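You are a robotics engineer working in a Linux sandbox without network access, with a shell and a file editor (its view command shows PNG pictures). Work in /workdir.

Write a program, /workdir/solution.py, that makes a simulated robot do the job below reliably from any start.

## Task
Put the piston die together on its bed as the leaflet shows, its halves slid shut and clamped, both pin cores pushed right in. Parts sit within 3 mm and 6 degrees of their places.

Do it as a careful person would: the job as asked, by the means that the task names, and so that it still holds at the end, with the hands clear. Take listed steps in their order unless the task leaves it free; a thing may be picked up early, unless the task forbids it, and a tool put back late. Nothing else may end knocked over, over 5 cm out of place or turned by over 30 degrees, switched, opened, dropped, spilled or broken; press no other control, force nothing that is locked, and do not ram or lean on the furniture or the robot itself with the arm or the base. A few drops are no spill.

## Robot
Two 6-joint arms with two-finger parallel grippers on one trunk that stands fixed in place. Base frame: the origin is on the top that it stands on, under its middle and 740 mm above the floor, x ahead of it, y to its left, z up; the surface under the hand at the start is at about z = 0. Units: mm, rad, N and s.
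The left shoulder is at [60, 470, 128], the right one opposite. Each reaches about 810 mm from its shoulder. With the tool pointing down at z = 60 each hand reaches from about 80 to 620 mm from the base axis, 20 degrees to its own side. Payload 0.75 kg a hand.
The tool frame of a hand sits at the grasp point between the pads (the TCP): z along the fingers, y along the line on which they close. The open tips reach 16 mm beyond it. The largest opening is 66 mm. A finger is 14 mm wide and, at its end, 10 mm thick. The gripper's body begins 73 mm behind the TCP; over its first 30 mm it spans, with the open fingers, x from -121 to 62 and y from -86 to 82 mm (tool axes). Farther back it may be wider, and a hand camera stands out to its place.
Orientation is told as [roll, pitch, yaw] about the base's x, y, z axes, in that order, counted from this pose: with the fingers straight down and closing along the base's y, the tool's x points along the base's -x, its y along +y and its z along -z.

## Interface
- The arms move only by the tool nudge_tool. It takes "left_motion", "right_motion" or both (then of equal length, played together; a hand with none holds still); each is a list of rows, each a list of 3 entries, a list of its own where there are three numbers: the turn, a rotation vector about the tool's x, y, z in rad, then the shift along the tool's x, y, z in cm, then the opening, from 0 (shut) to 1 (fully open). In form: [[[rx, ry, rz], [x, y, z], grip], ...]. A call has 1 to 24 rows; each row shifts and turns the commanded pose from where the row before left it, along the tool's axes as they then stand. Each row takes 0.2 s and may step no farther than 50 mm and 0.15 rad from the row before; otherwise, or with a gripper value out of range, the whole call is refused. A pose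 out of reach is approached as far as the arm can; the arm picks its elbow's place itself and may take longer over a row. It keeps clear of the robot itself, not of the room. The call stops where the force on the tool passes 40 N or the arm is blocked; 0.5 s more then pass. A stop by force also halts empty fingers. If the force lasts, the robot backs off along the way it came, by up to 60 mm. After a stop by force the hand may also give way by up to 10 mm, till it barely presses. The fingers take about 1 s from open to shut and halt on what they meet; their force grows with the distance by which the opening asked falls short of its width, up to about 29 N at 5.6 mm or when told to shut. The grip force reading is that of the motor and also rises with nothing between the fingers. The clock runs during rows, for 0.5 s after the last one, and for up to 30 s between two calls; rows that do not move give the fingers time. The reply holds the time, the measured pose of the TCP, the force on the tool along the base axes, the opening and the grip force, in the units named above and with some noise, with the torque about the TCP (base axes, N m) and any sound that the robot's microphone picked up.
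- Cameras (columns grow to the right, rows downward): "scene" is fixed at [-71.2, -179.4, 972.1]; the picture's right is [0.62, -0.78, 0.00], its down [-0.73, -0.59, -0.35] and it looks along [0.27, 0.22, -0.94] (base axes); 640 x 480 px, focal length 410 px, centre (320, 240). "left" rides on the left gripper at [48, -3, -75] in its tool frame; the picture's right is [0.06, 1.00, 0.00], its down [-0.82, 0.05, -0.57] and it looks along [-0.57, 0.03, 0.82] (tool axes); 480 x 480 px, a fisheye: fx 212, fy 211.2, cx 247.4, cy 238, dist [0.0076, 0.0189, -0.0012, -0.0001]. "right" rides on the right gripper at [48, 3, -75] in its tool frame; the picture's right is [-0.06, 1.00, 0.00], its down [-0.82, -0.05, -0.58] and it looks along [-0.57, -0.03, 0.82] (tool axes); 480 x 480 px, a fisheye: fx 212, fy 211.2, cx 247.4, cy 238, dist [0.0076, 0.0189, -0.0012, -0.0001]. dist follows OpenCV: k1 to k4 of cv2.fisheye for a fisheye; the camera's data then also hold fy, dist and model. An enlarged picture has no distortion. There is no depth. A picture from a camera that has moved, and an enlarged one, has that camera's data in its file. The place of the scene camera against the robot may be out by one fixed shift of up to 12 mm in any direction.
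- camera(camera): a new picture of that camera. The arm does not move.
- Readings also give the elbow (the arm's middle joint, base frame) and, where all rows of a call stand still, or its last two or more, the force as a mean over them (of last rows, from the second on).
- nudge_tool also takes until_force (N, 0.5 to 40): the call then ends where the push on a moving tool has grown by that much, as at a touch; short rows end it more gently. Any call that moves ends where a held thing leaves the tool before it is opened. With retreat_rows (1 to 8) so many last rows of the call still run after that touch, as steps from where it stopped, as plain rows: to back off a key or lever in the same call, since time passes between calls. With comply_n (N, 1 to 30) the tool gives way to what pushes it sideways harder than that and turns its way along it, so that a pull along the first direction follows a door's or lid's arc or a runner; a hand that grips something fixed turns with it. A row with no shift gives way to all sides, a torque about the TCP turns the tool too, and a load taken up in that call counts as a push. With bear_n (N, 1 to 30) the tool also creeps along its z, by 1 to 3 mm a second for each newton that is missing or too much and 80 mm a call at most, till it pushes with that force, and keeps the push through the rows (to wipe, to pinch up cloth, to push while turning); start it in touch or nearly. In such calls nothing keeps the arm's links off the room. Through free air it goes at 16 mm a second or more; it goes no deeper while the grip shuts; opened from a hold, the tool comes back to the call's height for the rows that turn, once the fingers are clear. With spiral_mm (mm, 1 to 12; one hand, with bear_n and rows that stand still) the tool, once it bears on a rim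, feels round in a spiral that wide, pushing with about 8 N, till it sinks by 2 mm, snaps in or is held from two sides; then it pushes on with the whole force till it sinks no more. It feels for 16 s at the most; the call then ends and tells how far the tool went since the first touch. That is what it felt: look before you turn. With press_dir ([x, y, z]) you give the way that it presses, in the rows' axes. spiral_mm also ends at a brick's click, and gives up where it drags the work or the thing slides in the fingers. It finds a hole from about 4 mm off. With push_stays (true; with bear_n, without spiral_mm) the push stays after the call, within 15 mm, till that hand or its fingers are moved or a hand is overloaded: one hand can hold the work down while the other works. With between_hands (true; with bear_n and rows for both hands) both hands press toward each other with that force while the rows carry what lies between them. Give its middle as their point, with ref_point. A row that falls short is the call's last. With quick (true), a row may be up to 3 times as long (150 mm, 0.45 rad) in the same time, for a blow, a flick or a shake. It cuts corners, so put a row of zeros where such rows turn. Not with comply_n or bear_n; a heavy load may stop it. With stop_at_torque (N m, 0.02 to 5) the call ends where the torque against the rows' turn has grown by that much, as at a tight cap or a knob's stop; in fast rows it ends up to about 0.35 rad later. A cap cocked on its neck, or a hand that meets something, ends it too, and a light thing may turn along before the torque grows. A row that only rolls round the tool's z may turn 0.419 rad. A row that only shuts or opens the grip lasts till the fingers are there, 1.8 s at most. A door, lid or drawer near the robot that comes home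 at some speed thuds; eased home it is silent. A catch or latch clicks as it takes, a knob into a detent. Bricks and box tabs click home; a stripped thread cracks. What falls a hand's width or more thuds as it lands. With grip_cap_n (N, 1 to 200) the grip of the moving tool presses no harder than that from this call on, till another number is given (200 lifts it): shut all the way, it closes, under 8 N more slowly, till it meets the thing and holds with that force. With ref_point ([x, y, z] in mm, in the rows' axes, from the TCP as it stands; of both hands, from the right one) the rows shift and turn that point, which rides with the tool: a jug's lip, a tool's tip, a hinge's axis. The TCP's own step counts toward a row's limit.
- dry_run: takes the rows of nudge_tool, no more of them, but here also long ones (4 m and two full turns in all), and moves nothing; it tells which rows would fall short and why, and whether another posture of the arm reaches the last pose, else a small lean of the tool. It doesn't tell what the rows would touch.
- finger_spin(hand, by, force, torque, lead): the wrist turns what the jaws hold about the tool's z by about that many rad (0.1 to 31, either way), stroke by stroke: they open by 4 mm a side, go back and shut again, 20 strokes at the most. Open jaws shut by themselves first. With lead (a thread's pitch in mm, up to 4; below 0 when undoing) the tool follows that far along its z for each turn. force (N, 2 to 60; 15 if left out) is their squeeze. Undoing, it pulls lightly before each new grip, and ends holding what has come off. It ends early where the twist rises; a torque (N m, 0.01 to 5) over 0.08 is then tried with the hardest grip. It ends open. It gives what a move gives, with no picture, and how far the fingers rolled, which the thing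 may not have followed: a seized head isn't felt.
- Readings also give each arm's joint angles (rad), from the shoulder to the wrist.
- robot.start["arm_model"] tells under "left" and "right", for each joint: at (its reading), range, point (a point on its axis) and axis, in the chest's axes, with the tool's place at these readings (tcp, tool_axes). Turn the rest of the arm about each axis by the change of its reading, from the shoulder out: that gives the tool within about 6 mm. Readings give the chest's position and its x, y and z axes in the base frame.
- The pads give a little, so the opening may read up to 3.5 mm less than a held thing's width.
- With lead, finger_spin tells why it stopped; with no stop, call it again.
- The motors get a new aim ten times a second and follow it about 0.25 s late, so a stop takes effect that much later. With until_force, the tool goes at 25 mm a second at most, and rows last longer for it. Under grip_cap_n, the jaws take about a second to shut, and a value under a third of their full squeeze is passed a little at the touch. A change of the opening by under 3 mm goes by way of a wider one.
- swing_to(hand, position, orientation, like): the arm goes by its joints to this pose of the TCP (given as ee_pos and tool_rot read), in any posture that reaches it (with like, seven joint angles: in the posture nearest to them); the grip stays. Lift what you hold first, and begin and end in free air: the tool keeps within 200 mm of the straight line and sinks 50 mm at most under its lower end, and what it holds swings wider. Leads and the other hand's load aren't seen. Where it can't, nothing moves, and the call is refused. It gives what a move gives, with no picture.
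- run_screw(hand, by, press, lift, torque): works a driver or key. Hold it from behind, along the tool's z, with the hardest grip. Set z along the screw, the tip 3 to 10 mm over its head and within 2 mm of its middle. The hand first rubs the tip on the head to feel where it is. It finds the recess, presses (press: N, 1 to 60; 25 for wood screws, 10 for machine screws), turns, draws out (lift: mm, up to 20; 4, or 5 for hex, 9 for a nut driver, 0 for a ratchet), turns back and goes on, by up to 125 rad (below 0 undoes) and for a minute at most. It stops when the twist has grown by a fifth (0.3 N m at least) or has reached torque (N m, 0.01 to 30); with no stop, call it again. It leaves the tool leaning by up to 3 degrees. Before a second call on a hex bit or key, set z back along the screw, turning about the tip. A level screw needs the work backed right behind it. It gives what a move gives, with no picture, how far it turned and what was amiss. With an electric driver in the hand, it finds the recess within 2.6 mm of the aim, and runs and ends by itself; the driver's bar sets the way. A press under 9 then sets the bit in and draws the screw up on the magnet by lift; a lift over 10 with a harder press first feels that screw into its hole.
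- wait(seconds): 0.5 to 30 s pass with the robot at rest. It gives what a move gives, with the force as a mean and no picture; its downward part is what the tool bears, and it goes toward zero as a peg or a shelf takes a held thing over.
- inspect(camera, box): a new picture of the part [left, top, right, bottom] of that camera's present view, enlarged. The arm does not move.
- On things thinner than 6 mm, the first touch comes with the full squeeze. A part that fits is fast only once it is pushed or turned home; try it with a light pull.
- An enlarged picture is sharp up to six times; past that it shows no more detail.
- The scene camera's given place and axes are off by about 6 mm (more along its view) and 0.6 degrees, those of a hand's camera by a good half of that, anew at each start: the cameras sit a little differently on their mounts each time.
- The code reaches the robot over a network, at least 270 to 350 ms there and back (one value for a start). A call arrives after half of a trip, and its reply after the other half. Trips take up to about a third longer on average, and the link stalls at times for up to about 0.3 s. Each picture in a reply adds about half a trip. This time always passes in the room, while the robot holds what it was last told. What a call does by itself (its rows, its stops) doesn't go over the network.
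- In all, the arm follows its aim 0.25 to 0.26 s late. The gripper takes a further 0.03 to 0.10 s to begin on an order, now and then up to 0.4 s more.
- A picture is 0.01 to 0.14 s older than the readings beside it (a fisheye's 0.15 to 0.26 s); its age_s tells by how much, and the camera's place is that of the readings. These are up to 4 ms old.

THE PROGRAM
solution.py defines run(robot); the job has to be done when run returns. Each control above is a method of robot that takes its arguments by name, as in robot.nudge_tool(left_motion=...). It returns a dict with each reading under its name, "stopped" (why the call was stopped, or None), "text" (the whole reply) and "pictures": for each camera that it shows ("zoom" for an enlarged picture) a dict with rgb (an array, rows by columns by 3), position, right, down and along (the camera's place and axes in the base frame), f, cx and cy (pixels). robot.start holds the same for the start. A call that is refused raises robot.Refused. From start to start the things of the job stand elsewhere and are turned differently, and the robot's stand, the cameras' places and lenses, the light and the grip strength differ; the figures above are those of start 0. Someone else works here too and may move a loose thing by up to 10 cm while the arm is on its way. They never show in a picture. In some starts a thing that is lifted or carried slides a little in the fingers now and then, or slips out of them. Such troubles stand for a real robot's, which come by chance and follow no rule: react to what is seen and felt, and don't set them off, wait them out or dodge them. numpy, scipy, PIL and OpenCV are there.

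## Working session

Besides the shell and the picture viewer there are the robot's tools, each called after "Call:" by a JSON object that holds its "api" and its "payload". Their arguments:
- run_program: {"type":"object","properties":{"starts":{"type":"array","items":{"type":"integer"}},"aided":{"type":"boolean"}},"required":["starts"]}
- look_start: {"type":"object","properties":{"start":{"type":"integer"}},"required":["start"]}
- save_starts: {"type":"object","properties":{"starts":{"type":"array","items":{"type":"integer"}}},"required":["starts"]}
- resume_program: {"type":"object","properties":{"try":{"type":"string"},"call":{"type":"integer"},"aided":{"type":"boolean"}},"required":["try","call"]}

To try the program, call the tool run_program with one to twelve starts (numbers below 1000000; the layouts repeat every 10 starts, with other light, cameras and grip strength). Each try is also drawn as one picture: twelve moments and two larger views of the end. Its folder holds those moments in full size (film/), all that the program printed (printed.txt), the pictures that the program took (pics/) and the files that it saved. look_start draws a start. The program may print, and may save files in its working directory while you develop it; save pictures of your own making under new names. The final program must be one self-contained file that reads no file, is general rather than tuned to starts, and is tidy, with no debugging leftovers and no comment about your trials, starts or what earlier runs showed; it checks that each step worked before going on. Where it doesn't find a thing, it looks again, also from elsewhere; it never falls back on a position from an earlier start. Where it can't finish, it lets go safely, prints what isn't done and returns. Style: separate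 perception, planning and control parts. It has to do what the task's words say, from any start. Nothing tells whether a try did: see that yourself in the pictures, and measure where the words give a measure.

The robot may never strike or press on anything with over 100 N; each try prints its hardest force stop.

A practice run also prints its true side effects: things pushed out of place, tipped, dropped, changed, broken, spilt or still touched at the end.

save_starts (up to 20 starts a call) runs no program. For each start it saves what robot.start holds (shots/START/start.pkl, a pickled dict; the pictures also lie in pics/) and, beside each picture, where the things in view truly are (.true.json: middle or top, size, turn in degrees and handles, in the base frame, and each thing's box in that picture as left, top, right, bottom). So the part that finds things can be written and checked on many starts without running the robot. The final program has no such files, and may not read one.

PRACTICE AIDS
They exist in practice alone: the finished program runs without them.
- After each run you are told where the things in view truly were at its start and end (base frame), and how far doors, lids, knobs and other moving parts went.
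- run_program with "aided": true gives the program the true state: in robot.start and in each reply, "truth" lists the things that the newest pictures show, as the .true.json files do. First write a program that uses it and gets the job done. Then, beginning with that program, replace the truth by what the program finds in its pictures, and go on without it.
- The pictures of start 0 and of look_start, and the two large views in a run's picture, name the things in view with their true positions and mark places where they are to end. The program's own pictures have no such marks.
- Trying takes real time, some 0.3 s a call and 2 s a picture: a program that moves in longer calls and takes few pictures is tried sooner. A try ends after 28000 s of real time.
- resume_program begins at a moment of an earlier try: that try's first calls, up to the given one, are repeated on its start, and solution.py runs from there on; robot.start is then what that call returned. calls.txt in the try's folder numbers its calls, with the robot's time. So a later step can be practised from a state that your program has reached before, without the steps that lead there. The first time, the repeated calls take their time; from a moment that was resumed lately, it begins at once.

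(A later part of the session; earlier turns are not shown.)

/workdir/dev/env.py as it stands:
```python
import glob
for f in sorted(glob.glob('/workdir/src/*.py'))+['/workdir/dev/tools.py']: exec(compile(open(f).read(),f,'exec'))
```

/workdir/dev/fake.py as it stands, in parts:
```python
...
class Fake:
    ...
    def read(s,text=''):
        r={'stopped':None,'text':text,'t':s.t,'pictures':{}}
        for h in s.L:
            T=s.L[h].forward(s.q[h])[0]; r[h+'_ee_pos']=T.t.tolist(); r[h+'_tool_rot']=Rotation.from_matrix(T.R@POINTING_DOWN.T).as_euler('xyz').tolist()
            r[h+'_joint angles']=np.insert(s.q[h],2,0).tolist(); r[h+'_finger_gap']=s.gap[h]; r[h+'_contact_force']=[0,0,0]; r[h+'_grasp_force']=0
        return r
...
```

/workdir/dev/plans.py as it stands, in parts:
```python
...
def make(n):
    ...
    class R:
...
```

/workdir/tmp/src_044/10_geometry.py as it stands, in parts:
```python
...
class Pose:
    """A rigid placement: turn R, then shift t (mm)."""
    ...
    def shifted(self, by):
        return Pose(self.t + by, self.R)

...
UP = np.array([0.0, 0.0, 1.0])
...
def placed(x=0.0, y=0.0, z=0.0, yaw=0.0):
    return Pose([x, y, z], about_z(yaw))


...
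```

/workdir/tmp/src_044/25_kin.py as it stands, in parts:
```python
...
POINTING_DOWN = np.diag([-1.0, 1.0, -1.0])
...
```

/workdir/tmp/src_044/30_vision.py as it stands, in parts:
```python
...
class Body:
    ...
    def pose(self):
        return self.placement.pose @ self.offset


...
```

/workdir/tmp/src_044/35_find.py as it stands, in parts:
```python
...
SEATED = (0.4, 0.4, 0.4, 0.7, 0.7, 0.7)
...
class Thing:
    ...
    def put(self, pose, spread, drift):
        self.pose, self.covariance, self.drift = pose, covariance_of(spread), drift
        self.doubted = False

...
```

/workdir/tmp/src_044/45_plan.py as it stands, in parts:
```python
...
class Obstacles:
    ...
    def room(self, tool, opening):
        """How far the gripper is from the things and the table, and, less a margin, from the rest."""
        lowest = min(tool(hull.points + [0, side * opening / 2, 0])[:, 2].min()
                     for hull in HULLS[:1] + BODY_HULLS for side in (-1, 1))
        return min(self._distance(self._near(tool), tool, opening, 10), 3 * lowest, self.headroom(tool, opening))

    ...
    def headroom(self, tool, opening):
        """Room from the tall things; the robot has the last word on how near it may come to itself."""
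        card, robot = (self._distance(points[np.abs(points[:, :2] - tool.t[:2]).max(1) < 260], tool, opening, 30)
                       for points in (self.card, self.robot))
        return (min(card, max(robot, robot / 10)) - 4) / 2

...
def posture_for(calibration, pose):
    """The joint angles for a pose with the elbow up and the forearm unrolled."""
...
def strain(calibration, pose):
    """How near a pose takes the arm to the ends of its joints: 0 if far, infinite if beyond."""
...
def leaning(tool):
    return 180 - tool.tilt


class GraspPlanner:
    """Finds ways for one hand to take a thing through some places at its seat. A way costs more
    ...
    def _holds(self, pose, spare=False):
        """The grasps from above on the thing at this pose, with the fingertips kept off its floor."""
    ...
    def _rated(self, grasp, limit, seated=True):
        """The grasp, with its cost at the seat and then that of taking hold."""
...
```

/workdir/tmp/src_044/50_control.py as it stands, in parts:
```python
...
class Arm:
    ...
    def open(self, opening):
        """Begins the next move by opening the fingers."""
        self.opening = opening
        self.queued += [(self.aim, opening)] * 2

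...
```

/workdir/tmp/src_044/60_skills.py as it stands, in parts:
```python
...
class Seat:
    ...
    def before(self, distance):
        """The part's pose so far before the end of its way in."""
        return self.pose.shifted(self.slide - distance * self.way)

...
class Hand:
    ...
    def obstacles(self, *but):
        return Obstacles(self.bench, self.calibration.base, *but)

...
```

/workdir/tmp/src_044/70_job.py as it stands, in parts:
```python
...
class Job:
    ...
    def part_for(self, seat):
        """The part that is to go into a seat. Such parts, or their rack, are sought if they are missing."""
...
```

```bash
cd /workdir; cat src/50_control.py; cat tmp/cup.py; cat dev/plans.py
```

```text
# =============================================================================================
# Control: moving a soft arm with sticky joints to where it should be
# =============================================================================================

class Friction:
    """How far each joint trails its command: the middle and the half-width of its dead band.
    The shoulder sags and sticks the more the farther the arm is stretched out."""

    STRETCHED = np.array([[0, -0.024, 0, 0, 0, 0], [0, 0.011, 0, 0, 0, 0]])
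    LOADED = np.array([0.1, 1.0, 1.0, 0.3, 0.5, 0.2])

    def __init__(self):
        self.middle = np.array([0.0, -15.0, -7.0, 0.0, 0.0, 0.0]) / 1000
        self.width = np.array([2.3, 11.5, 8.5, 2.5, 4.0, 4.0]) / 1000
        self.covariance = np.array([np.diag([0.008 * loaded, 0.25 * width]) ** 2
                                    for loaded, width in zip(self.LOADED, self.width)])

    def lead(self, way, reach):
        middle, width = self.STRETCHED * (reach / 400 - 1)
        return self.middle + middle + way * (self.width + width)

    def learn(self, miss, way, driven, travel):
        self.covariance[:, 0, 0] += self.LOADED ** 2 * (0.001 ** 2 + (0.004 * travel) ** 2)
        self.covariance[:, 1, 1] += (0.02 * self.width) ** 2
        slopes = np.c_[np.ones(6), way]
        spread = np.einsum("jab,jb->ja", self.covariance, slopes)
        gain = spread / ((spread * slopes).sum(1) + 0.002 ** 2)[:, None] * driven[:, None]
        self.middle = self.middle + gain[:, 0] * miss
        self.width = np.clip(self.width + gain[:, 1] * miss, 0.0005, 0.04)
        self.covariance -= gain[:, :, None] * spread[:, None, :]

    def doubt(self):
        """Allows for a change of the load."""
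        self.covariance[:, 0, 0] += (0.01 * self.LOADED) ** 2


def row(step, opening):
    return [turn_vector(step.R).tolist(), (step.t / 10).tolist(), float(np.clip(opening / FULL_GAP, 0, 1))]


class Arm:
    """One arm and its gripper. All poses are true poses of the tool, as far as they are known."""

    SETTLING_ROWS = 3

    def __init__(self, robot, hand):
        self.robot, self.hand = robot, hand
        self.calibration = Calibration(robot.start, hand)
        self.linkage = self.calibration.linkage
        self.friction = Friction()
        self._note(robot.start)
        self.swing(self.angles)
        self.opening = FULL_GAP
        self.held = self.hold = self.gripped = None
        self.slid = False

    @property
    def pose(self):
        return self.calibration.tool(self.angles)

    def _note(self, reply):
        angles = np.array(reply[self.hand + "_joint angles"], float)[self.linkage.moving]
        self.angles = self.linkage.inverse(read_tool(reply, self.hand), angles)
        self.gap = reply[self.hand + "_finger_gap"]
        self.stopped, self.force = reply["stopped"], np.array(reply[self.hand + "_contact_force"])

    def swing(self, angles):
        """Goes to a posture by the joints. Its pose is then the commanded one, from which all rows count."""
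        tool, like = self.linkage.forward(angles)[0], np.zeros(7)
        like[self.linkage.moving] = angles
        self._note(self.robot.swing_to(
            hand=self.hand, position=tool.t.tolist(), like=like.tolist(),
            orientation=Rotation.from_matrix(tool.R @ POINTING_DOWN).as_euler("xyz").tolist()))
        self.aim = self.commanded = self.angles if self.stopped else angles
        self.way, self.queued = np.zeros(6), []

    def _rows(self, steps):
        rows, last = [], self.linkage.forward(self.commanded)[0]
        for aim, opening in steps:
            pose = self.linkage.forward(aim)[0]
            change = pose.minus(last)
            count = int(max(np.linalg.norm(change[:3]) / 49, np.linalg.norm(change[3:]) / 0.147)) + 1
            for left in range(count, 0, -1):
                following = last.toward(pose, 1 / left)
                step, last = last.inverse @ following, following
                rows.append(row(step, opening))
        return rows

    def _send(self, aims, **options):
        """Plays what is queued and then the joint aims; tells whether the arm got through."""
        steps, self.queued = self.queued + [(aim, self.opening) for aim in aims], []
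        rows = self._rows(steps)
        for first in range(0, len(rows), 24):
            reply = self.robot.nudge_tool(**{self.hand + "_motion": rows[first:first + 24]}, **options)
            self._note(reply)
            if self.stopped or "out of reach" in reply["text"] or "would meet" in reply["text"]:
                self.aim = self.commanded = self.angles
                self.friction.doubt()
                return False
        self.aim = self.commanded = steps[-1][0]
        return True

    def _lead(self, angles):
        wrist = self.linkage.forward(angles)[0]([0, 0, -200])
        return self.friction.lead(self.way, np.linalg.norm((wrist - self.linkage.points[0])[:2]))

    def _spare_reversals(self, step, angles, tip, way):
        """A joint step that puts the tip as well beside its way, but rather leans the tool a little
        or misses the depth than turn the shoulder or the elbow back through its dead band."""
        tool, jacobian = self.linkage.forward(angles)
        along = np.outer(way, way)
        weights = np.block([[(np.eye(3) - along) / 0.2 + along / 1.0, np.zeros((3, 3))],
                            [np.zeros((3, 3)), np.eye(3) / math.radians(0.4)]])
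        effect, options = weights @ lever(tool.R @ tip) @ jacobian, []
        for moving in ([0, 1, 2, 3, 4, 5], [0, 2, 3, 4, 5], [0, 1, 3, 4, 5], [0, 3, 4, 5]):
            option = np.zeros(6)
            option[moving] = np.linalg.lstsq(effect[:, moving], effect @ step, rcond=None)[0]
            turned_back = (option * self.way < 0)[1:3].sum()
            options.append((((effect @ (option - step)) ** 2).sum() + 8 * turned_back, option))
        return min(options, key=lambda one: one[0])[1]

    def follow(self, poses, opening=None, touching=False, fine=None):
        """Leads each joint through its dead band so that the tool passes through the poses.
        For a fine move, `fine` gives the tool's point that matters and the way it is going."""
        self.opening = self.opening if opening is None else opening
        before = self.angles
        self.calibration.travel(np.linalg.norm(poses[-1].minus(self.pose) * [1, 1, 1, 100, 100, 100]))
        aims, aim, reached, driven = [], self.aim, self.angles, np.zeros(6, bool)
        for pose in poses:
            step = self.calibration.angles_for(pose, reached) - reached
            if fine:
                step = self._spare_reversals(step, reached, *fine)
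            moves = np.abs(step) > 0.0007
            self.way = np.where(moves, np.sign(step), self.way)
            reached, driven = reached + moves * step, driven | moves
            aim = np.where(moves, reached + self._lead(reached), aim)
            aims.append(aim)
        through = self._send(aims + [aim] * self.SETTLING_ROWS)
        if through and not touching:
            self.friction.learn(reached - self.angles, self.way, driven,
                                np.linalg.norm(self.angles - before))
        return through

    def can_follow(self, poses):
        """Asks the robot whether the arm gets through the poses without meeting itself."""
        rows, last, angles = [], self.linkage.forward(self.commanded)[0], self.angles
        for number, pose in enumerate(poses):
            angles = self.calibration.angles_for(pose, angles)
            if (len(poses) - 1 - number) % math.ceil(len(poses) / 24) == 0:
                following = self.linkage.forward(angles)[0]
                step, last = last.inverse @ following, following
                rows.append(row(step, self.opening))
        try:
            return "fall short" not in self.robot.dry_run(**{self.hand + "_motion": rows})["text"]
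        except self.robot.Refused:
            return False

    @property
    def cramped(self):
        """Whether a joint is at its end, or the elbow so straight that it may bend the wrong way."""
        return np.abs(self.linkage.range - self.angles[:, None]).min() < 0.05 or self.angles[2] < 0.4

    def unwind(self, height=220, reach=440):
        """Frees a cramped arm: lifts the tool with the wrist stiff, and then swings into the usual
        posture, drawn in toward the shoulder."""
        aims = [np.clip(self.angles, *(self.linkage.range + [0.05, -0.05]).T)]
        for _ in range(int((height - self.pose.t[2]) / 25)):
            slopes = self.linkage.forward(aims[-1])[1][:3, :3]
            aims.append(aims[-1] + np.r_[np.linalg.lstsq(slopes, 25 * UP, rcond=0.05)[0], 0, 0, 0])
        if len(aims) > 1:
            self._send(aims + aims[-1:] * self.SETTLING_ROWS)
        out = (self.pose.t - self.linkage.points[0]) * [1, 1, 0]
        place = self.pose.t - unit(out) * max(np.linalg.norm(out) - reach, 0)
        bearing = math.degrees(math.atan2(out[1], out[0]))
        self.swing(posture_for(self.calibration, Pose(place, about_z(bearing) @ POINTING_DOWN)))

    def relax(self, share=1.0):
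        """Begins the next move by taking the strain out of the joints, where they stand."""
        self.way = np.zeros(6)
        self.aim = self.aim + share * (self.angles + self._lead(self.angles) - self.aim)
        self.queued.append((self.aim, self.opening))
        self.friction.doubt()

    def open(self, opening):
        """Begins the next move by opening the fingers."""
        self.opening = opening
        self.queued += [(self.aim, opening)] * 2

    def shut(self, force):
        self.opening = 0.0
        self._send([self.aim] * 2, grip_cap_n=force)
import sys; __name__='x'; exec(open('/workdir/dev/plans.py').read())
job=make(3)
for seat in job.seats[:14]:
    t=job.part_for(seat); t.put(seat.pose,SEATED,SEATED); t.fitted=True
seat=job.seats[14]; t=job.part_for(seat); t.pose=t.kind.resting(ON_ITS_HEAD,np.array([260.,-150,0]))
places=[seat.before(0),seat.pose,seat.before(seat.entry+12)]
P=[GraspPlanner(h.calibration,h.obstacles(t),t,places) for h in job.hands]; p=P[0]
t0=time.time(); G=[p._rated(g,30,False) for g in p._holds(t.pose,True)]; print(len(G),time.time()-t0)
for g in sorted(G,key=lambda g:g.cost):
    T=g.source@g.pose
    if leaning(T)>35 and g.cost<44: print(f'{g.width} lean {leaning(T):.0f} cost {g.cost:.1f} x-up {T.R[2,0]:.2f} lean lying {leaning(Pose(R=about_y(81.8))@g.pose):.0f} at90 {leaning(Pose(R=about_y(90))@g.pose):.0f}')
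t0=time.time()
for k,(g,pose,rest) in enumerate(p._lay_downs(t.pose,30)):
    if pose.tilt<170: print(k,g.cost,pose.t,pose.tilt)
print(k,time.time()-t0)
"""plans.py layouts...: plans every grasp from the true poses."""
exec(open('/workdir/dev/env.py').read()); exec(open('/workdir/dev/truth.py').read()); exec(open('/workdir/dev/fake.py').read())
import time
def make(n):
    S=pickle.load(open(f'/workdir/shots/{n}/start.pkl','rb'))
    class R:
        start=S
        class Refused(Exception): pass
        def swing_to(s,**k): return S
    Eye.measure_fingers=lambda s,p:None; Arm.can_follow=lambda s,p:True; Hand.park=lambda s:None
    job=Job(R()); del job.bench.things[1:]; T=true_poses(n); job.bench.bed.pose=T[0][1]
    for nm,p in T[1:]: job.bench.add(nm).put(p,SEATED,SEATED)
    job.bench.leaflet=placed(*LEAF[n%10][:2],0,LEAF[n%10][2]); return job
if __name__=='__main__':
  for n in map(int,sys.argv[1:]):
    job=make(n); out=[]; t0=time.time()
    for seat in job.seats:
        try: t=job.part_for(seat); h,g,_=job.choose(t,seat); out.append(f'{h.arm.hand[0]}{g.cost:.0f}/{180-(t.pose@g.pose).tilt:.0f}')
        except Trouble as e: out.append('NONE:'+seat.label); t=[t for t in job.named(seat.name) if not t.fitted][0]
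        t.put(seat.pose,SEATED,SEATED); t.fitted=True
    print(n,' '.join(out),f'{time.time()-t0:.0f}s',flush=True)
```

```bash
cd /workdir; ls runs/044_start176 | head -30; grep -n "ring" runs/044_start176/printed.txt | head -40; cat src/20_models.py
```

```text
calls.txt
film
film.png
log.pkl
logpics0.pkl
logpics1.pkl
logpics2.pkl
pics
printed.txt
solution.py
states.pkl
trace.txt
# =============================================================================================
# Models: the shapes of the die's parts, of their racks and of the gripper (mm)
# =============================================================================================

TABLE, DARK, STEEL, BRASS, IRON, CREAM, RUST, RED, BLUE, PINK, CLAY, WHITE, BLACK = range(13)

BED_TOP, DISC_TOP, HALF_HEIGHT = 21.7, 26.7, 47.8
LYING = about_x(-90)


def bolts(xs, ys, low, high):
    return [face for x in xs for y in ys
            for face in turned([(5.0, low), (5.0, high)], STEEL, count=12, x=x, y=y)]


def sockets(apart, top, bottom):
    sizes = (13.05, 5.15), (9.9, 4.35, 0, apart), (9.9, 4.35, 0, -apart)
    return [[(oblong(*size), top), (oblong(*size), bottom)] for size in sizes]


def bed_faces():
    """The origin lies on the table under the die's axis; the halves slide along y."""
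    return (prism(rectangle(-115, 90, -98.05, 98.05), 0, 10, DARK)
            + prism(rectangle(-90, 64.05, -98.05, 98.05), 10, BED_TOP, DARK)
            + prism(rectangle(-77.45, -69.65, -96.1, 96.1), BED_TOP, 29.85, BRASS)
            + prism(rectangle(44, 51.55, -96.1, 96.1), BED_TOP, 29.85, BRASS)
            + prism(circle(23.5, count=28), BED_TOP, DISC_TOP, STEEL,
                    sockets(12.75, DISC_TOP, BED_TOP + 0.5))
            + bolts((-104.1, 79.3), (-87.3, 87.3), 10, 11))


def rack_faces(plate, bolt, block=None, holes=()):
    faces = prism(oblong(*plate), 0, 2.2, DARK) + bolts((-bolt[0], bolt[0]), (-bolt[1], bolt[1]), 2.2, 3.9)
    return faces + (prism(oblong(*block[:2]), 2.2, block[2], DARK, holes) if block else [])


def band(radius, y0, y1, count=4):
    """The outline of a disc's slice between two chords."""
    a0, a1 = np.degrees(np.arcsin([y0 / radius, y1 / radius]))
    return np.r_[arc(radius, a0, a1, count), arc(radius, 180 - a1, 180 - a0, count)]


def tenon(half_x, half_y, y=0.0):
    shaft = oblong(half_x, half_y, 0, y)
    return solid([(oblong(half_x - 1.6, half_y - 1.6, 0, y), -15), (shaft, -12.3), (shaft, 0)], STEEL)


def side_core_faces():
    """The origin lies on the die's axis, level with the shoulder above the tenon."""
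    body, top = band(19, 6.25, 17.3, 5), band(16.6, 6.25, 15.5, 5)
    return solid([(body, 0), (body, 27.6), (top, 31.3)], CREAM) + tenon(9.4, 3.9, 12.75)


def wedge_faces():
    body, top = band(19.1, -5.9, 5.9, 3), band(16.75, -5.9, 5.9, 3)
    return solid([(body, 0), (body, 27.8), (top, 31.2)], RUST) + tenon(12.6, 4.7)


def half_faces():
    """The left half. The origin lies at its foot on the die's axis, with y out of the joint."""
    def outline(bore, sprue):
        return np.r_[[[40, 0], [40, 36.05], [-12, 36.05], [-30.15, 16.9], [-66.2, 16.9], [-66.2, 0]],
                     arc(sprue, 180, 0, 9, -50), arc(bore, 180, 0, 13)]

    dowel_hole = [(circle(5.35, 29, 26, 14), z) for z in (HALF_HEIGHT, 39.0)]
    faces = prism(outline(24.1, 4.9), 0, 38.2, IRON) + solid(
        [(outline(26.65, 12.4), 38.2), (outline(26.65, 12.4), HALF_HEIGHT - 0.8),
         (outline(26.7, 13.7), HALF_HEIGHT)], IRON, [dowel_hole])
    for x0, x1 in ((-88.2, -66.2), (40, 62.2)):
        tab, top = rectangle(x0, x1, 0, 8), rectangle(x0, x1, 0, 6)
        faces += solid([(tab, 26.2), (tab, 44), (top, 45.95)], IRON)
    boss = turned([(11.4, 36.1), (11.4, 44)], IRON, [(8, 44), (8, 37)], 20)
    return faces + moved(boss, Pose([0, 0, 20.3], LYING))


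def clamp_faces():
    faces = prism(oblong(7.95, 14.9), 18.8, 32.9, RED)
    foot, leg = rectangle(-7.95, 7.95, 10.6, 14.9), rectangle(-7.95, 7.95, 8.4, 14.9)
    for yaw in (0, 180):
        faces += moved(solid([(foot, 0), (leg, 3.8), (leg, 18.8)], RED), placed(yaw=yaw))
    return faces


def pin_faces():
    """The origin lies where the shank leaves the head, with z toward the head."""
    return (turned([(4.6, -25.8), (5.7, -24.7), (5.7, 0)], STEEL, count=20)
            + turned([(10.8, 0.3), (10.8, 17), (10, 17.8)], BRASS))


def crown_faces():
    outline = np.r_[arc(31.05, 92, 268, 15), arc(10.3, -92, 0, 6, 29, -26), arc(10.3, 0, 92, 6, 29, 26)]
    holes = [[(circle(6.0, 29, y, 14), z) for z in (9.6, 0)] for y in (-26, 26)]
    return prism(outline, 0, 9.6, BLUE, holes) + turned(
        [(18.9, 9.6), (18.9, 23.7)], BLUE,
        [(14.4, 23.7), (13.7, 22.4), (13.7, 9.8), (8.4, 9.8), (8.4, 9.65)], 28)


def finger_faces(heel=-1.0, length=16.0):
    """In the tool's axes, with y counted from half of the opening."""
    root = np.array([[-24.8, 6.63], [20.3, 6.63], [19.9, 31.8], [-19.9, 31.8]])
    return solid([(root, length - 61), (rectangle(heel, 9.0, -0.3, 0.6), length)], BLACK)


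def leaflet_faces():
    """The origin lies at the middle of the card's foot; it leans away along x."""
    return moved(prism(rectangle(0, 2, -210, 210), 0, 304, CREAM), Pose(R=about_y(28)))


FINGER = Mesh(finger_faces())
KNUCKLE = Mesh(prism(rectangle(-28, 27, 7, 50), -85, -42, BLACK))
PALM = Mesh(prism(rectangle(-121, 8, -86, 86), -103, -71, BLACK))
FINGERTIPS = np.array([3.5, 0.0, 17.7])
PAD = FINGERTIPS - [0.0, 0.0, 2.5]
FULL_GAP = 66.0

SHAPES = {
    "leaflet": leaflet_faces(),
    "bed": bed_faces(),
    "core rack": rack_faces((32.1, 75.25), (24.1, 67.3), (17.85, 75.25, 19.5), sockets(52.1, 19.5, 11)),
    "pin rack": rack_faces((26.3, 32.4), (19.1, 25.1)),
    "dowel rack": rack_faces((52.4, 18.4), (44.2, 10.15), (37.1, 13.2, 13.4)),
    "side core": side_core_faces(),
    "wedge core": wedge_faces(),
    "left half": half_faces(),
    "right half": moved(half_faces(), MIRROR),
    "clamp": clamp_faces(),
    "pin core": pin_faces(),
    "dowel": turned([(3.8, 0), (4.95, 1.2), (4.95, 28.3), (3.9, 29.6)], STEEL, count=20),
    "ring insert": turned([(25.9, 0), (25.9, 9.9)], BLACK, [(21.3, 9.9), (21.3, 0)], 32),
    "foam filter": turned([(11.8, 0), (11.8, 16.7)], PINK),
    "crown die": crown_faces(),
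    "pouring cup": turned([(16.1, 0), (16.1, 18), (20.7, 32), (21.2, 39.8)], CLAY,
                          [(17.95, 39.8), (12, 2)], 28),
    "feeder sleeve": turned([(13.05, 0), (13.05, 35.4)], WHITE, [(8, 35.4), (8, 0)], 28),
}

# What each rack holds, and where.
SEATS = {
    "core rack": [("side core", placed(0, 39.35, 19.7)), ("side core", placed(0, -39.35, 19.7, 180)),
                  ("wedge core", placed(0, 0, 19.7))],
    "pin rack": [("pin core", Pose([0, 4, 14.8], LYING))],
    "dowel rack": [("dowel", placed(-24, 0, 3.8)), ("dowel", placed(24, 0, 3.8))],
}

# Each material's lightness, redness and yellowness against the table's, and how much they vary.
COLOURS = {
    TABLE: ((-0.08, 0.0, 0.0), (0.3, 0.05, 0.07)),
    DARK: ((-0.6, -0.10, -0.32), (0.5, 0.05, 0.07)),
    STEEL: ((0.05, -0.11, -0.28), (0.5, 0.06, 0.08)),
    BRASS: ((-0.1, 0.05, 0.32), (0.6, 0.12, 0.18)),
    IRON: ((-0.6, -0.05, -0.20), (0.6, 0.05, 0.08)),
    CREAM: ((0.15, -0.07, -0.18), (0.45, 0.08, 0.06)),
    RUST: ((-0.4, 0.34, 0.03), (0.5, 0.09, 0.09)),
    RED: ((-0.45, 0.67, -0.15), (0.6, 0.22, 0.14)),
    BLUE: ((-0.6, -0.18, -0.45), (0.7, 0.06, 0.07)),
    PINK: ((0.0, 0.19, -0.22), (0.5, 0.07, 0.08)),
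    CLAY: ((-0.65, 0.22, 0.15), (0.7, 0.10, 0.11)),
    WHITE: ((0.15, -0.09, -0.22), (0.4, 0.06, 0.07)),
    BLACK: ((-0.8, -0.06, -0.22), (0.35, 0.05, 0.10)),
}

# How many times a thing repeats itself in a turn about its z (0: it is round).
REPEATS = {"wedge core": 2, "clamp": 2, "dowel rack": 2, "core rack": 2, "pin core": 0, "dowel": 0,
           "ring insert": 0, "foam filter": 0, "pouring cup": 0, "feeder sleeve": 0}

# The other ways up in which a part may lie, and the parts with like ends.
ON_ITS_SIDE, ON_ITS_HEAD = about_y(90), about_x(180)
HALF_TOPPLED = [LYING @ about_x(-17.5) @ about_z(-19.5), LYING, ON_ITS_HEAD, LYING.T]
TOPPLED = {"side core": [LYING, LYING.T], "wedge core": [LYING], "clamp": [ON_ITS_SIDE, LYING, ON_ITS_HEAD],
           "left half": HALF_TOPPLED, "right half": [MIRROR.R @ R @ MIRROR.R for R in HALF_TOPPLED],
           "pin core": [ON_ITS_SIDE, ON_ITS_HEAD], "dowel": [ON_ITS_SIDE], "foam filter": [ON_ITS_SIDE],
           "pouring cup": [about_y(81.8), ON_ITS_HEAD], "feeder sleeve": [ON_ITS_SIDE]}
REVERSIBLE = ("dowel", "foam filter", "feeder sleeve")

# How a part may be let go of on an edge, and the way up that it then comes to rest.
ROLLS = {"side core": [(LYING.T @ about_z(edge), LYING.T @ about_z(180)) for edge in (-96, 96)],
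         "pouring cup": [(ON_ITS_SIDE, about_y(81.8))]}


class Kind:
    """A sort of thing: its mesh, and points all over it as it looks when it is sought."""

    def __init__(self, name):
        self.name, self.mesh, self.repeats = name, Mesh(SHAPES[name]), REPEATS.get(name, 1)
        self.spacing = max(1.6, self.mesh.radius / 38)
        self.points, self.materials = self.mesh.surface(self.spacing)
        held = [face for part, seat in SEATS.get(name, []) for face in moved(SHAPES[part], seat)]
        self.whole = Mesh(SHAPES[name] + held) if held else self.mesh
        self.looks = self.whole.surface(self.spacing) if held else (self.points, self.materials)
        self.rests = [np.eye(3)] * (name != "pin core") + TOPPLED.get(name, [])

    def resting(self, R, spot):
        """The pose of the thing, turned by R, with its middle over a spot of some floor."""
        return Pose(spot - np.r_[(R @ self.whole.centre)[:2], (self.whole.points @ R[2]).min()], R)


KINDS = {name: Kind(name) for name in SHAPES}
```

```bash
cd /workdir; cat runs/044_start176/printed.txt | tail -30; grep -n -i "ring\|dry" runs/044_start176/trace.txt | tail -30; tail -30 runs/044_start176/calls.txt | cut -c1-220
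cat > tmp/ring1.py <<'E'
import sys; __name__='x'; exec(open('/workdir/dev/plans.py').read())
job=make(6)
for seat in job.seats[:9]:
    t=job.part_for(seat); t.put(seat.pose,SEATED,SEATED); t.fitted=True
seat=job.seats[9]; t=job.part_for(seat); print(t.pose.t); t.pose=placed(100,381,0)
places=[seat.before(6),seat.pose,seat.before(seat.entry+12)]
h=job.hands[1]
p=GraspPlanner(h.calibration,h.obstacles(t),t,places)
G=[p._rated(g,1000,False) for g in p._holds(t.pose,True)]
for g in sorted(G,key=lambda g:g.cost)[:20]:
    T=g.source@g.pose
    print(f'{g.width} lean {leaning(T):.0f} cost {g.cost:.1f} yaw {Pose(R=T.R@POINTING_DOWN.T).yaw:.0f} strain {strain(h.calibration,T):.1f} {strain(h.calibration,T.shifted(UP*65)):.1f} room {p.obstacles.room(T,g.opening or 60):.1f} head {p.obstacles.headroom(T,g.opening or 60):.1f}', np.round(posture_for(h.calibration,T),2))
print(h.calibration.linkage.range)
E
OMP_NUM_THREADS=1 python tmp/ring1.py
```

```text
9:FAIL419
105:== 9 ring insert at call 218 t=495 wall=734 cpu=90
106:  [220] grasp left 11.79 51.80 0.01 0.00 ring insert
108:ring insert: the ring insert isn't where it was
109:  [246] glimpsed ring insert [102.05 382.5    0.01] 0.00 0.24
110:  [246] found ring insert [102.05 382.5    0.01] 0.00 0.24
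111:ring insert: no grasp reaches the ring insert
112:  [261] glimpsed ring insert [101.92 382.37   0.  ] 0.00 -0.10
113:  [261] found ring insert [101.92 382.37   0.  ] 0.00 -0.10
114:ring insert: no grasp reaches the ring insert
115:ring insert: the ring insert isn't to be seen
116:ring insert: the ring insert isn't to be seen
117:ring insert: the ring insert isn't to be seen
118:ring insert: the ring insert isn't to be seen
119:ring insert: the ring insert isn't to be seen
120:Not done: ring insert, left dowel, right dowel, foam filter, crown die, pouring cup, feeder sleeve
121:end 918.1 1390.3206255435944 {'swing_to': 1.2, 'nudge_tool': 391.8, 'camera': 124.8, 'dry_run': 82.5, 'inspect': 89.6}
364 855.5 s camera
365 856.9 s dry_run
366 860.6 s nudge_tool
367 861.0 s camera
368 862.1 s dry_run
369 867.8 s nudge_tool
370 868.1 s camera
371 869.5 s dry_run
372 874.7 s nudge_tool
373 875.0 s camera
374 880.1 s nudge_tool
375 880.6 s dry_run
376 886.0 s nudge_tool
377 886.3 s camera
378 888.1 s dry_run
379 892.2 s nudge_tool
380 892.5 s camera
381 893.7 s dry_run
382 898.0 s nudge_tool
383 898.4 s camera
384 899.5 s dry_run
385 903.2 s nudge_tool
386 903.5 s camera
387 904.8 s dry_run
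388 908.8 s nudge_tool
389 909.1 s camera
390 910.5 s dry_run
391 913.9 s nudge_tool
392 914.3 s camera
393 918.1 s nudge_tool
[ 67. 321.   0.]
51.8 lean 20 cost 48.7 yaw -75 strain 0.0 0.0 room -2.0 head -2.0 [ 1.22 -0.28  2.69 -0.03  1.07 -0.07]
51.8 lean 20 cost 48.9 yaw -45 strain 0.0 0.0 room -2.0 head -2.0 [ 0.99 -0.28  2.7   0.08  1.07  0.15]
51.8 lean 20 cost 49.0 yaw -30 strain 0.0 0.0 room -2.1 head -2.1 [ 0.87 -0.31  2.72  0.14  1.06  0.26]
51.8 lean 20 cost 49.0 yaw -90 strain 0.0 0.0 room -2.1 head -2.1 [ 1.33 -0.29  2.71 -0.09  1.07 -0.18]
51.8 lean 20 cost 49.2 yaw -105 strain 0.0 0.0 room -2.1 head -2.1 [ 1.45 -0.31  2.72 -0.15  1.06 -0.29]
51.8 lean 20 cost 49.2 yaw -15 strain 0.0 0.0 room -2.1 head -2.1 [ 0.76 -0.34  2.74  0.19  1.05  0.38]
51.8 lean 20 cost 49.4 yaw -60 strain 0.0 0.0 room -2.1 head -2.1 [ 1.1  -0.28  2.69  0.02  1.07  0.04]
51.8 lean 10 cost 49.8 yaw -30 strain 0.5 0.0 room -2.3 head -2.3 [ 0.97 -0.49  2.8   0.09  0.99  0.39]
51.8 lean 10 cost 50.1 yaw -90 strain 0.4 0.0 room -2.3 head -2.3 [ 1.27 -0.47  2.79 -0.06  0.99 -0.26]
51.8 lean 10 cost 50.3 yaw -45 strain 0.4 0.0 room -2.3 head -2.3 [ 1.04 -0.47  2.79  0.05  0.99  0.22]
51.8 lean 10 cost 50.4 yaw -105 strain 0.6 0.0 room -2.3 head -2.3 [ 1.35 -0.49  2.8  -0.1   0.99 -0.43]
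51.8 lean 10 cost 50.5 yaw -60 strain 0.4 0.0 room -2.3 head -2.3 [ 1.12 -0.46  2.79  0.02  0.99  0.06]
51.8 lean 10 cost 50.5 yaw -75 strain 0.4 0.0 room -2.3 head -2.3 [ 1.2  -0.46  2.79 -0.02  0.99 -0.1 ]
51.8 lean 20 cost 50.5 yaw -120 strain 0.0 0.0 room -2.3 head -2.3 [ 1.56 -0.35  2.75 -0.2   1.05 -0.4 ]
51.8 lean 0 cost 52.0 yaw -60 strain 1.5 0.0 room -2.6 head -2.6 [ 1.15 -0.67  2.88  0.    0.94  0.1 ]
51.8 lean 0 cost 52.3 yaw -75 strain 1.5 0.0 room -2.6 head -2.6 [ 1.16 -0.67  2.88 -0.    0.94 -0.15]
51.8 lean 10 cost 52.4 yaw -15 strain 0.7 0.0 room -2.5 head -2.5 [ 0.9  -0.51  2.82  0.12  0.98  0.56]
51.8 lean 20 cost 53.1 yaw 60 strain 0.2 0.0 room -2.5 head -2.5 [ 1.54 -0.38  2.77 -0.21  1.06  2.71]
51.8 lean 0 cost 53.5 yaw -150 strain 1.6 0.0 room -2.7 head -2.7 [ 1.19 -0.69  2.89 -0.    0.95 -1.43]
51.8 lean 0 cost 53.5 yaw 30 strain 1.6 0.0 room -2.7 head -2.7 [ 1.11 -0.7   2.89  0.    0.95  1.64]
[[-3.05  3.05]
 [-1.82  1.22]
 [ 0.03  3.11]
 [-3.05  3.05]
 [-1.83  2.2 ]
 [-3.05  3.05]]
```

View /workdir/runs/044_start176/film.png

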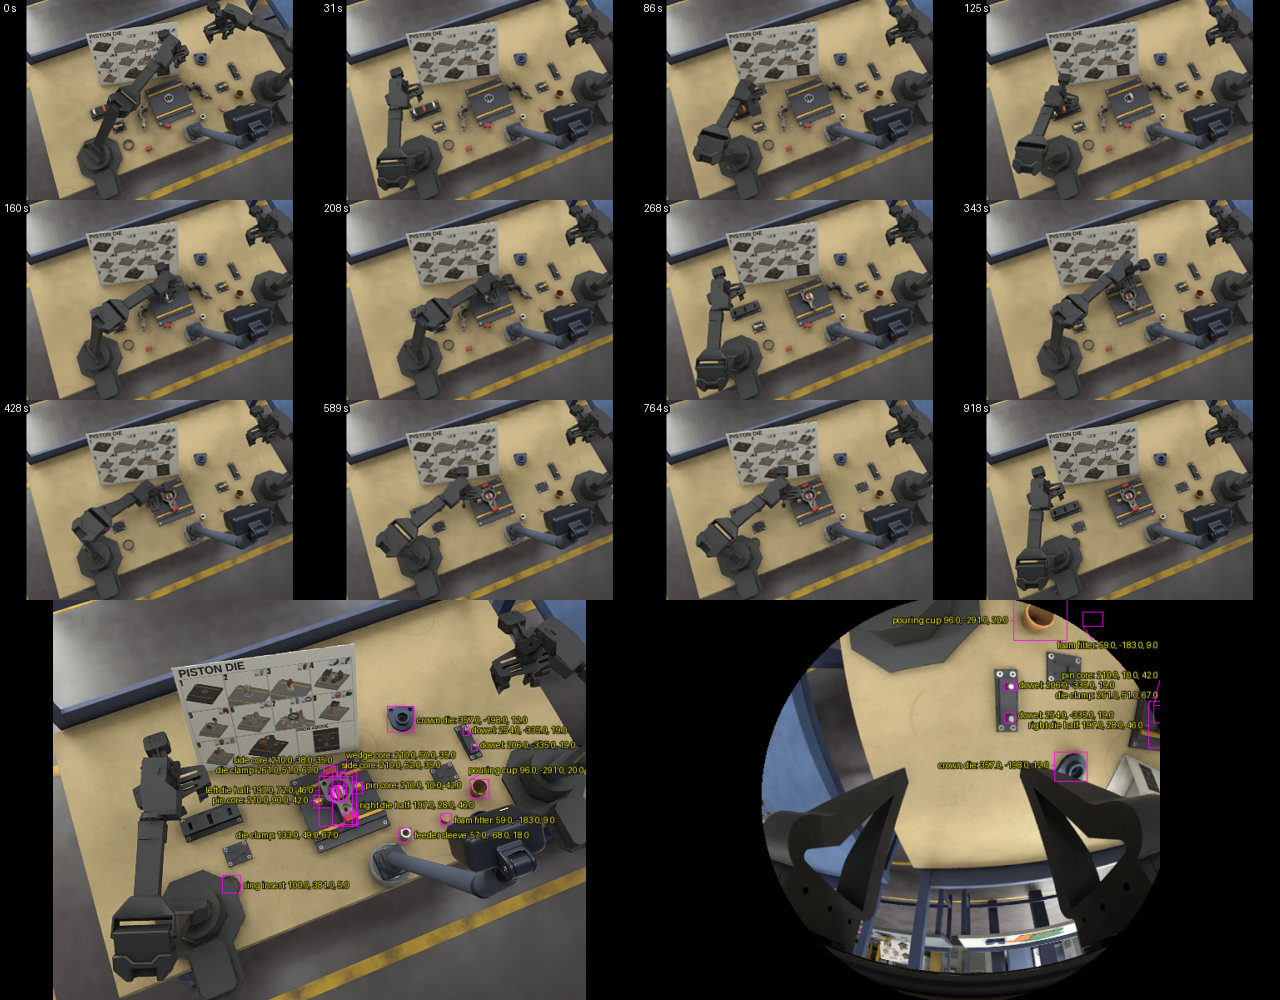

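```bash
cd /workdir; cat tmp/v.py; sed -n 240,262p runs/044_start176/calls.txt; python tmp/v.py 044:176 245 246 260 261
```

```text
# v.py RUN[:start] calls... : raw + dotted overlay, enlarged 
import sys; exec(open('/workdir/dev/env.py').read())
a=sys.argv[1].split(':'); R=Run(int(a[0]),*(a[1:])); ims=[]
for c in sys.argv[2:]:
    c,*cr=map(int,c.split(',')); x,y,s=cr or (0,0,480)
    c=min(R.states,key=lambda k:abs(k-c)); v=R.view(c)
    for b in v[2]: b.placement.information=None
    v[1].information=None
    ps=fit([v],(3,),7)[0]; k=640/s
    im=cv2.resize(gam(v[0].rgb,.65)[y:y+s,x:x+s],(640,640),interpolation=cv2.INTER_CUBIC)
    for u in ps.pixels(): cv2.circle(im,tuple(np.rint((u+.5-[x,y])*k-.5).astype(int).tolist()),1,(0,255,0),-1)
    cv2.putText(im,str(c),(4,16),0,.5,(255,255,0),1); ims.append(im)
n=min(len(ims),2 if len(ims)<=4 else 3)
while len(ims)%n: ims.append(ims[0]*0)
cv2.imwrite('/workdir/tmp/m.png',cv2.resize(np.vstack([np.hstack(ims[i:i+n]) for i in range(0,len(ims),n)]),None,fx=.8,fy=.8,interpolation=cv2.INTER_AREA)[...,::-1])
240 547.1 s camera
241 548.6 s dry_run
242 552.5 s nudge_tool
243 552.9 s camera
244 554.4 s dry_run
245 557.7 s nudge_tool
246 558.0 s camera
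247 588.5 s dry_run
248 591.8 s nudge_tool
249 592.2 s camera
250 593.5 s dry_run
251 597.9 s nudge_tool
252 598.2 s camera
253 599.6 s dry_run
254 604.0 s nudge_tool
255 604.3 s camera
256 605.7 s dry_run
257 609.6 s nudge_tool
258 610.0 s camera
259 611.8 s dry_run
260 615.4 s nudge_tool
261 615.8 s camera
262 646.3 s dry_run
```

View /workdir/tmp/m.png

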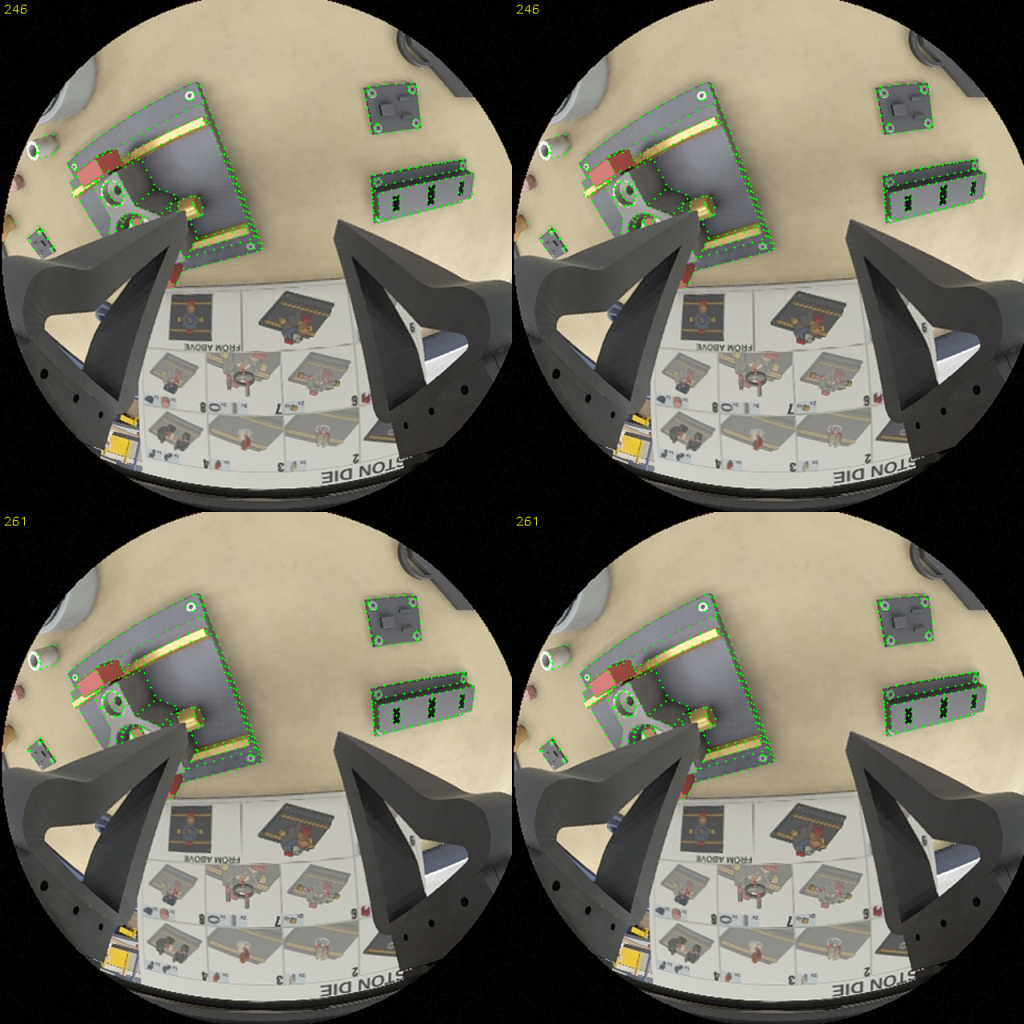

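```bash
cd /workdir; sed -n 218,240p runs/044_start176/calls.txt; cat tmp/raw.py; python tmp/v.py 044:176 222 228 231 234 237 240; ls runs/044_start176/film
```

```text
218 495.5 s inspect
219 504.3 s nudge_tool
220 505.0 s dry_run
221 510.9 s nudge_tool
222 512.7 s nudge_tool
223 513.1 s camera
224 516.4 s nudge_tool
225 516.8 s inspect
226 517.5 s camera
227 520.7 s nudge_tool
228 521.6 s dry_run
229 527.8 s nudge_tool
230 529.2 s nudge_tool
231 529.6 s camera
232 531.0 s dry_run
233 535.4 s nudge_tool
234 535.7 s camera
235 537.4 s dry_run
236 541.7 s nudge_tool
237 542.0 s camera
238 543.5 s dry_run
239 546.8 s nudge_tool
240 547.1 s camera
# raw.py RUN start:call ... : plain pictures
import sys; exec(open('/workdir/dev/env.py').read())
ims=[]; Rs={}
for a in sys.argv[2:]:
    s,c=a.split(':'); R=Rs.setdefault(s,None) or Run(int(sys.argv[1]),s); Rs[s]=R; c=min(R.states,key=lambda k:abs(k-int(c)))
    im=np.ascontiguousarray(cv2.resize(gam(R.picture(c).rgb,.8),(480,480))); cv2.putText(im,f'{s}:{c}',(4,16),0,.5,(255,255,0),1); ims.append(im)
n=3 if len(ims)>4 else 2
while len(ims)%n: ims.append(ims[0]*0)
cv2.imwrite('/workdir/tmp/m.png',np.vstack([np.hstack(ims[i:i+n]) for i in range(0,len(ims),n)])[...,::-1])
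00_0s.png
01_31s.png
02_86s.png
03_125s.png
04_160s.png
05_208s.png
06_268s.png
07_343s.png
08_428s.png
09_589s.png
10_764s.png
11_918s.png
```

View /workdir/tmp/m.png

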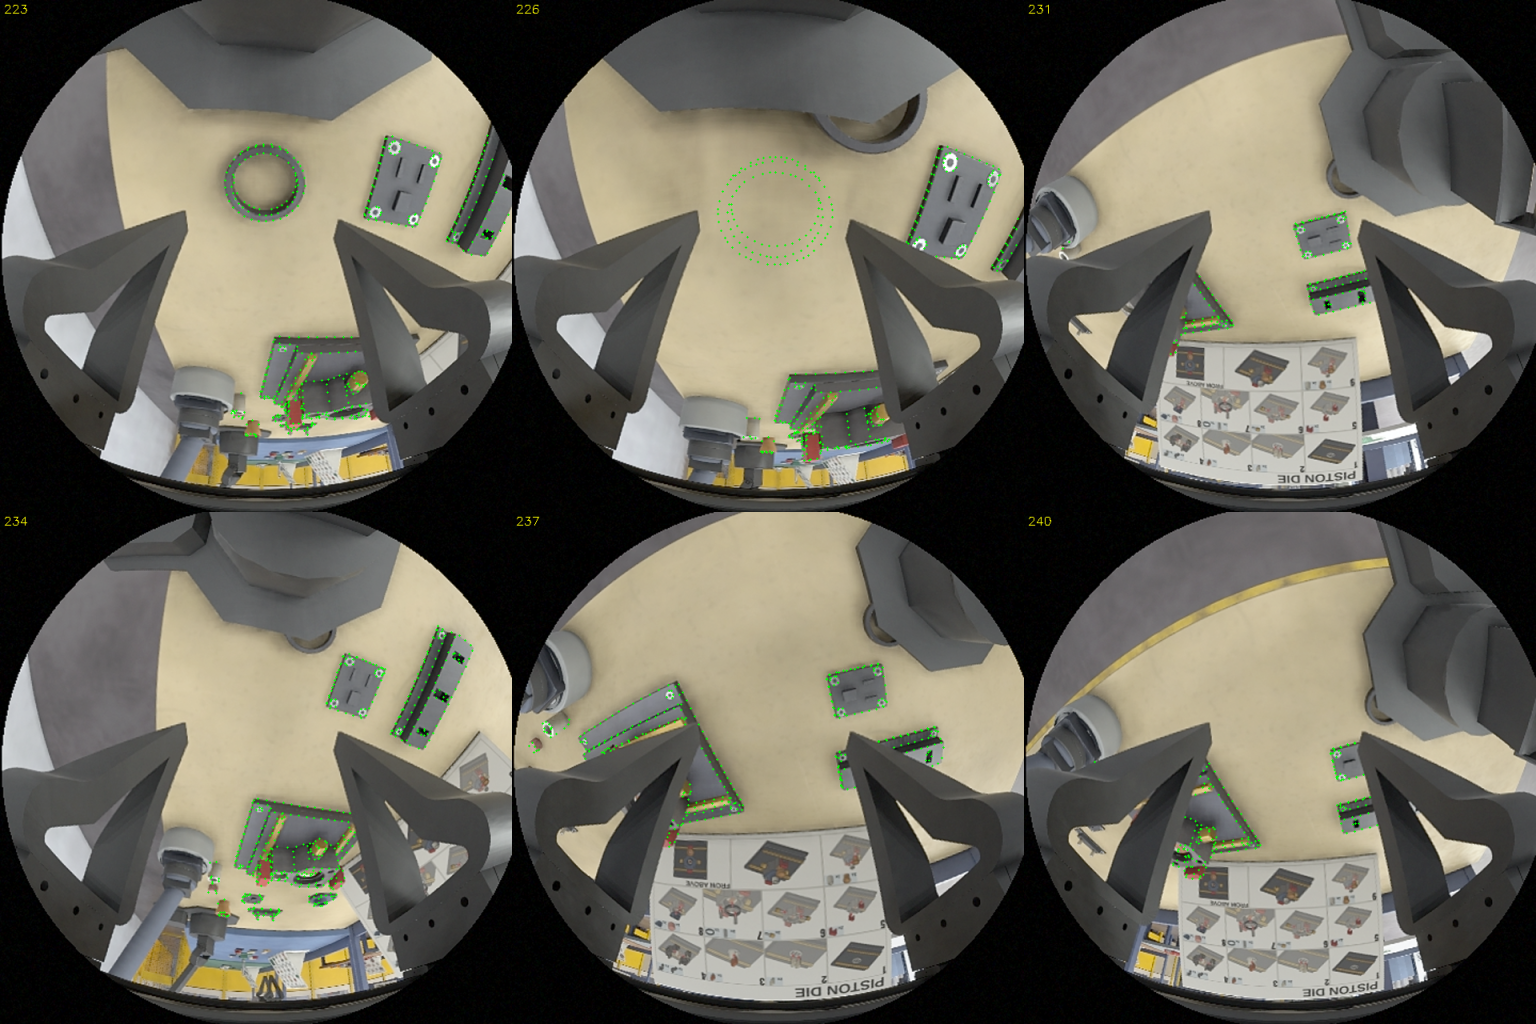

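```bash
cd /workdir; cat tmp/q.sh; echo; tmp/q.sh 044 184 9 10 | cut -c1-200 | head -120
```

```text
#!/bin/bash
# q.sh run start first last : short trace
awk -v a=$3 -v b=$4 '/^== /{n=$2} n>=a&&n<=b' /workdir/runs/$1_start$2/trace.txt | grep -v '^    judge\| line \| feed \| held \|at grasp\|glimpsed' | uniq -c | sed 's/^ *1 //; s/  */ /g' | cut -c1-130

== 9 ring insert at call 232 t=498 wall=736 cpu=89
 [235] grasp left 15.62 51.80 0.06 0.00 ring insert
 [243] look failed
 [255] fed 9.15 [ 0.81 -1.12 0. ]
 [271] fed 10.69 [ 0.58 -1.48 0. ]
ring insert: the ring insert doesn't go in
 [280] grasp left 26.28 51.80 0.32 0.00 ring insert
 [289] look failed
 [306] fed 8.61 [ 0.83 -1.69 0. ]
 [315] fed 8.70 [ 1.05 -1.83 0. ]
ring insert: the ring insert doesn't go in
 [323] grasp left 3.10 51.80 9.80 10.00 [110. 225. 0. 0.]
 [330] look failed
 [333] look failed
 [335] look failed
 [338] look failed
 [338] fed 1.17 [-0.02 -0.26 0. ]
 [346] found ring insert [109.31 224.52 -0.29] 0.90 -0.88
 [347] grasp left 13.28 51.80 0.90 0.00 ring insert
 [355] look failed
 [372] pressed [ 0.88 1.15 -0.16] [ 0.8 -1.2 10.9]
 [375] done [ 0.27 -0.19 0.24] 1.26
== 10 left dowel at call 375 t=849 wall=1339 cpu=198
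 [378] grasp right 10.64 9.90 9.78 10.00 left dowel
 [395] done [-0.1 0.15 1.03] 1.08
```

```bash
cd /workdir; cat tmp/ring.sh; bash tmp/ring.sh 043 044 | cut -c1-240
```

```text
for r in "$@"; do for d in /workdir/runs/${r}_*; do awk '/^== /{n=$2} n==9' $d/trace.txt | sed 's/  */ /g; s/\[ /[/g' | awk -v d=${d##*start} '/ feed /{f=$3} /pressed/{gsub(/[][]/,""); o=o sprintf(" P%.1f/%.0f",$5,$8)} /judge/{gsub(/[][]/,""); if(!j) o=o" J"$2; j=1} /done/{gsub(/[][]/,""); o=o sprintf(" D%.1f",$5); j=0} END{if(o) printf "%s %.1f%s | ",d,f,o}'; done; echo; done
157 6.0 P0.1/3 J0.87 D1.1 | 164 5.6 P-7.0/17 P-6.8/25 P-3.2/11 P-2.3/16 J0.73 D1.6 | 165 4.8 P1.0/15 J0.88 D1.4 | 167 7.2 P0.5/11 J0.87 D1.0 | 169 6.9 P0.2/13 J0.79 D-0.6 | 170 6.5 P0.8/8 J0.93 D1.7 | 171 6.9 P0.2/11 J0.82 D0.1 | 172 6.5 P0
175 5.5 P-0.4/12 J0.85 D-1.0 | 176 0.0 D0.0 | 177 6.4 P-0.1/12 J0.81 D1.3 | 178 5.7 P0.2/8 J0.86 D-0.6 | 179 5.3 P0.5/11 J0.88 D1.3 | 180 7.2 P0.6/12 J0.9 D1.4 | 181 5.2 P1.1/3 J0.84 D1.3 | 182 5.8 P-0.6/10 J0.42 D1.7 | 183 5.4 P0.1/9 J0.9 
```

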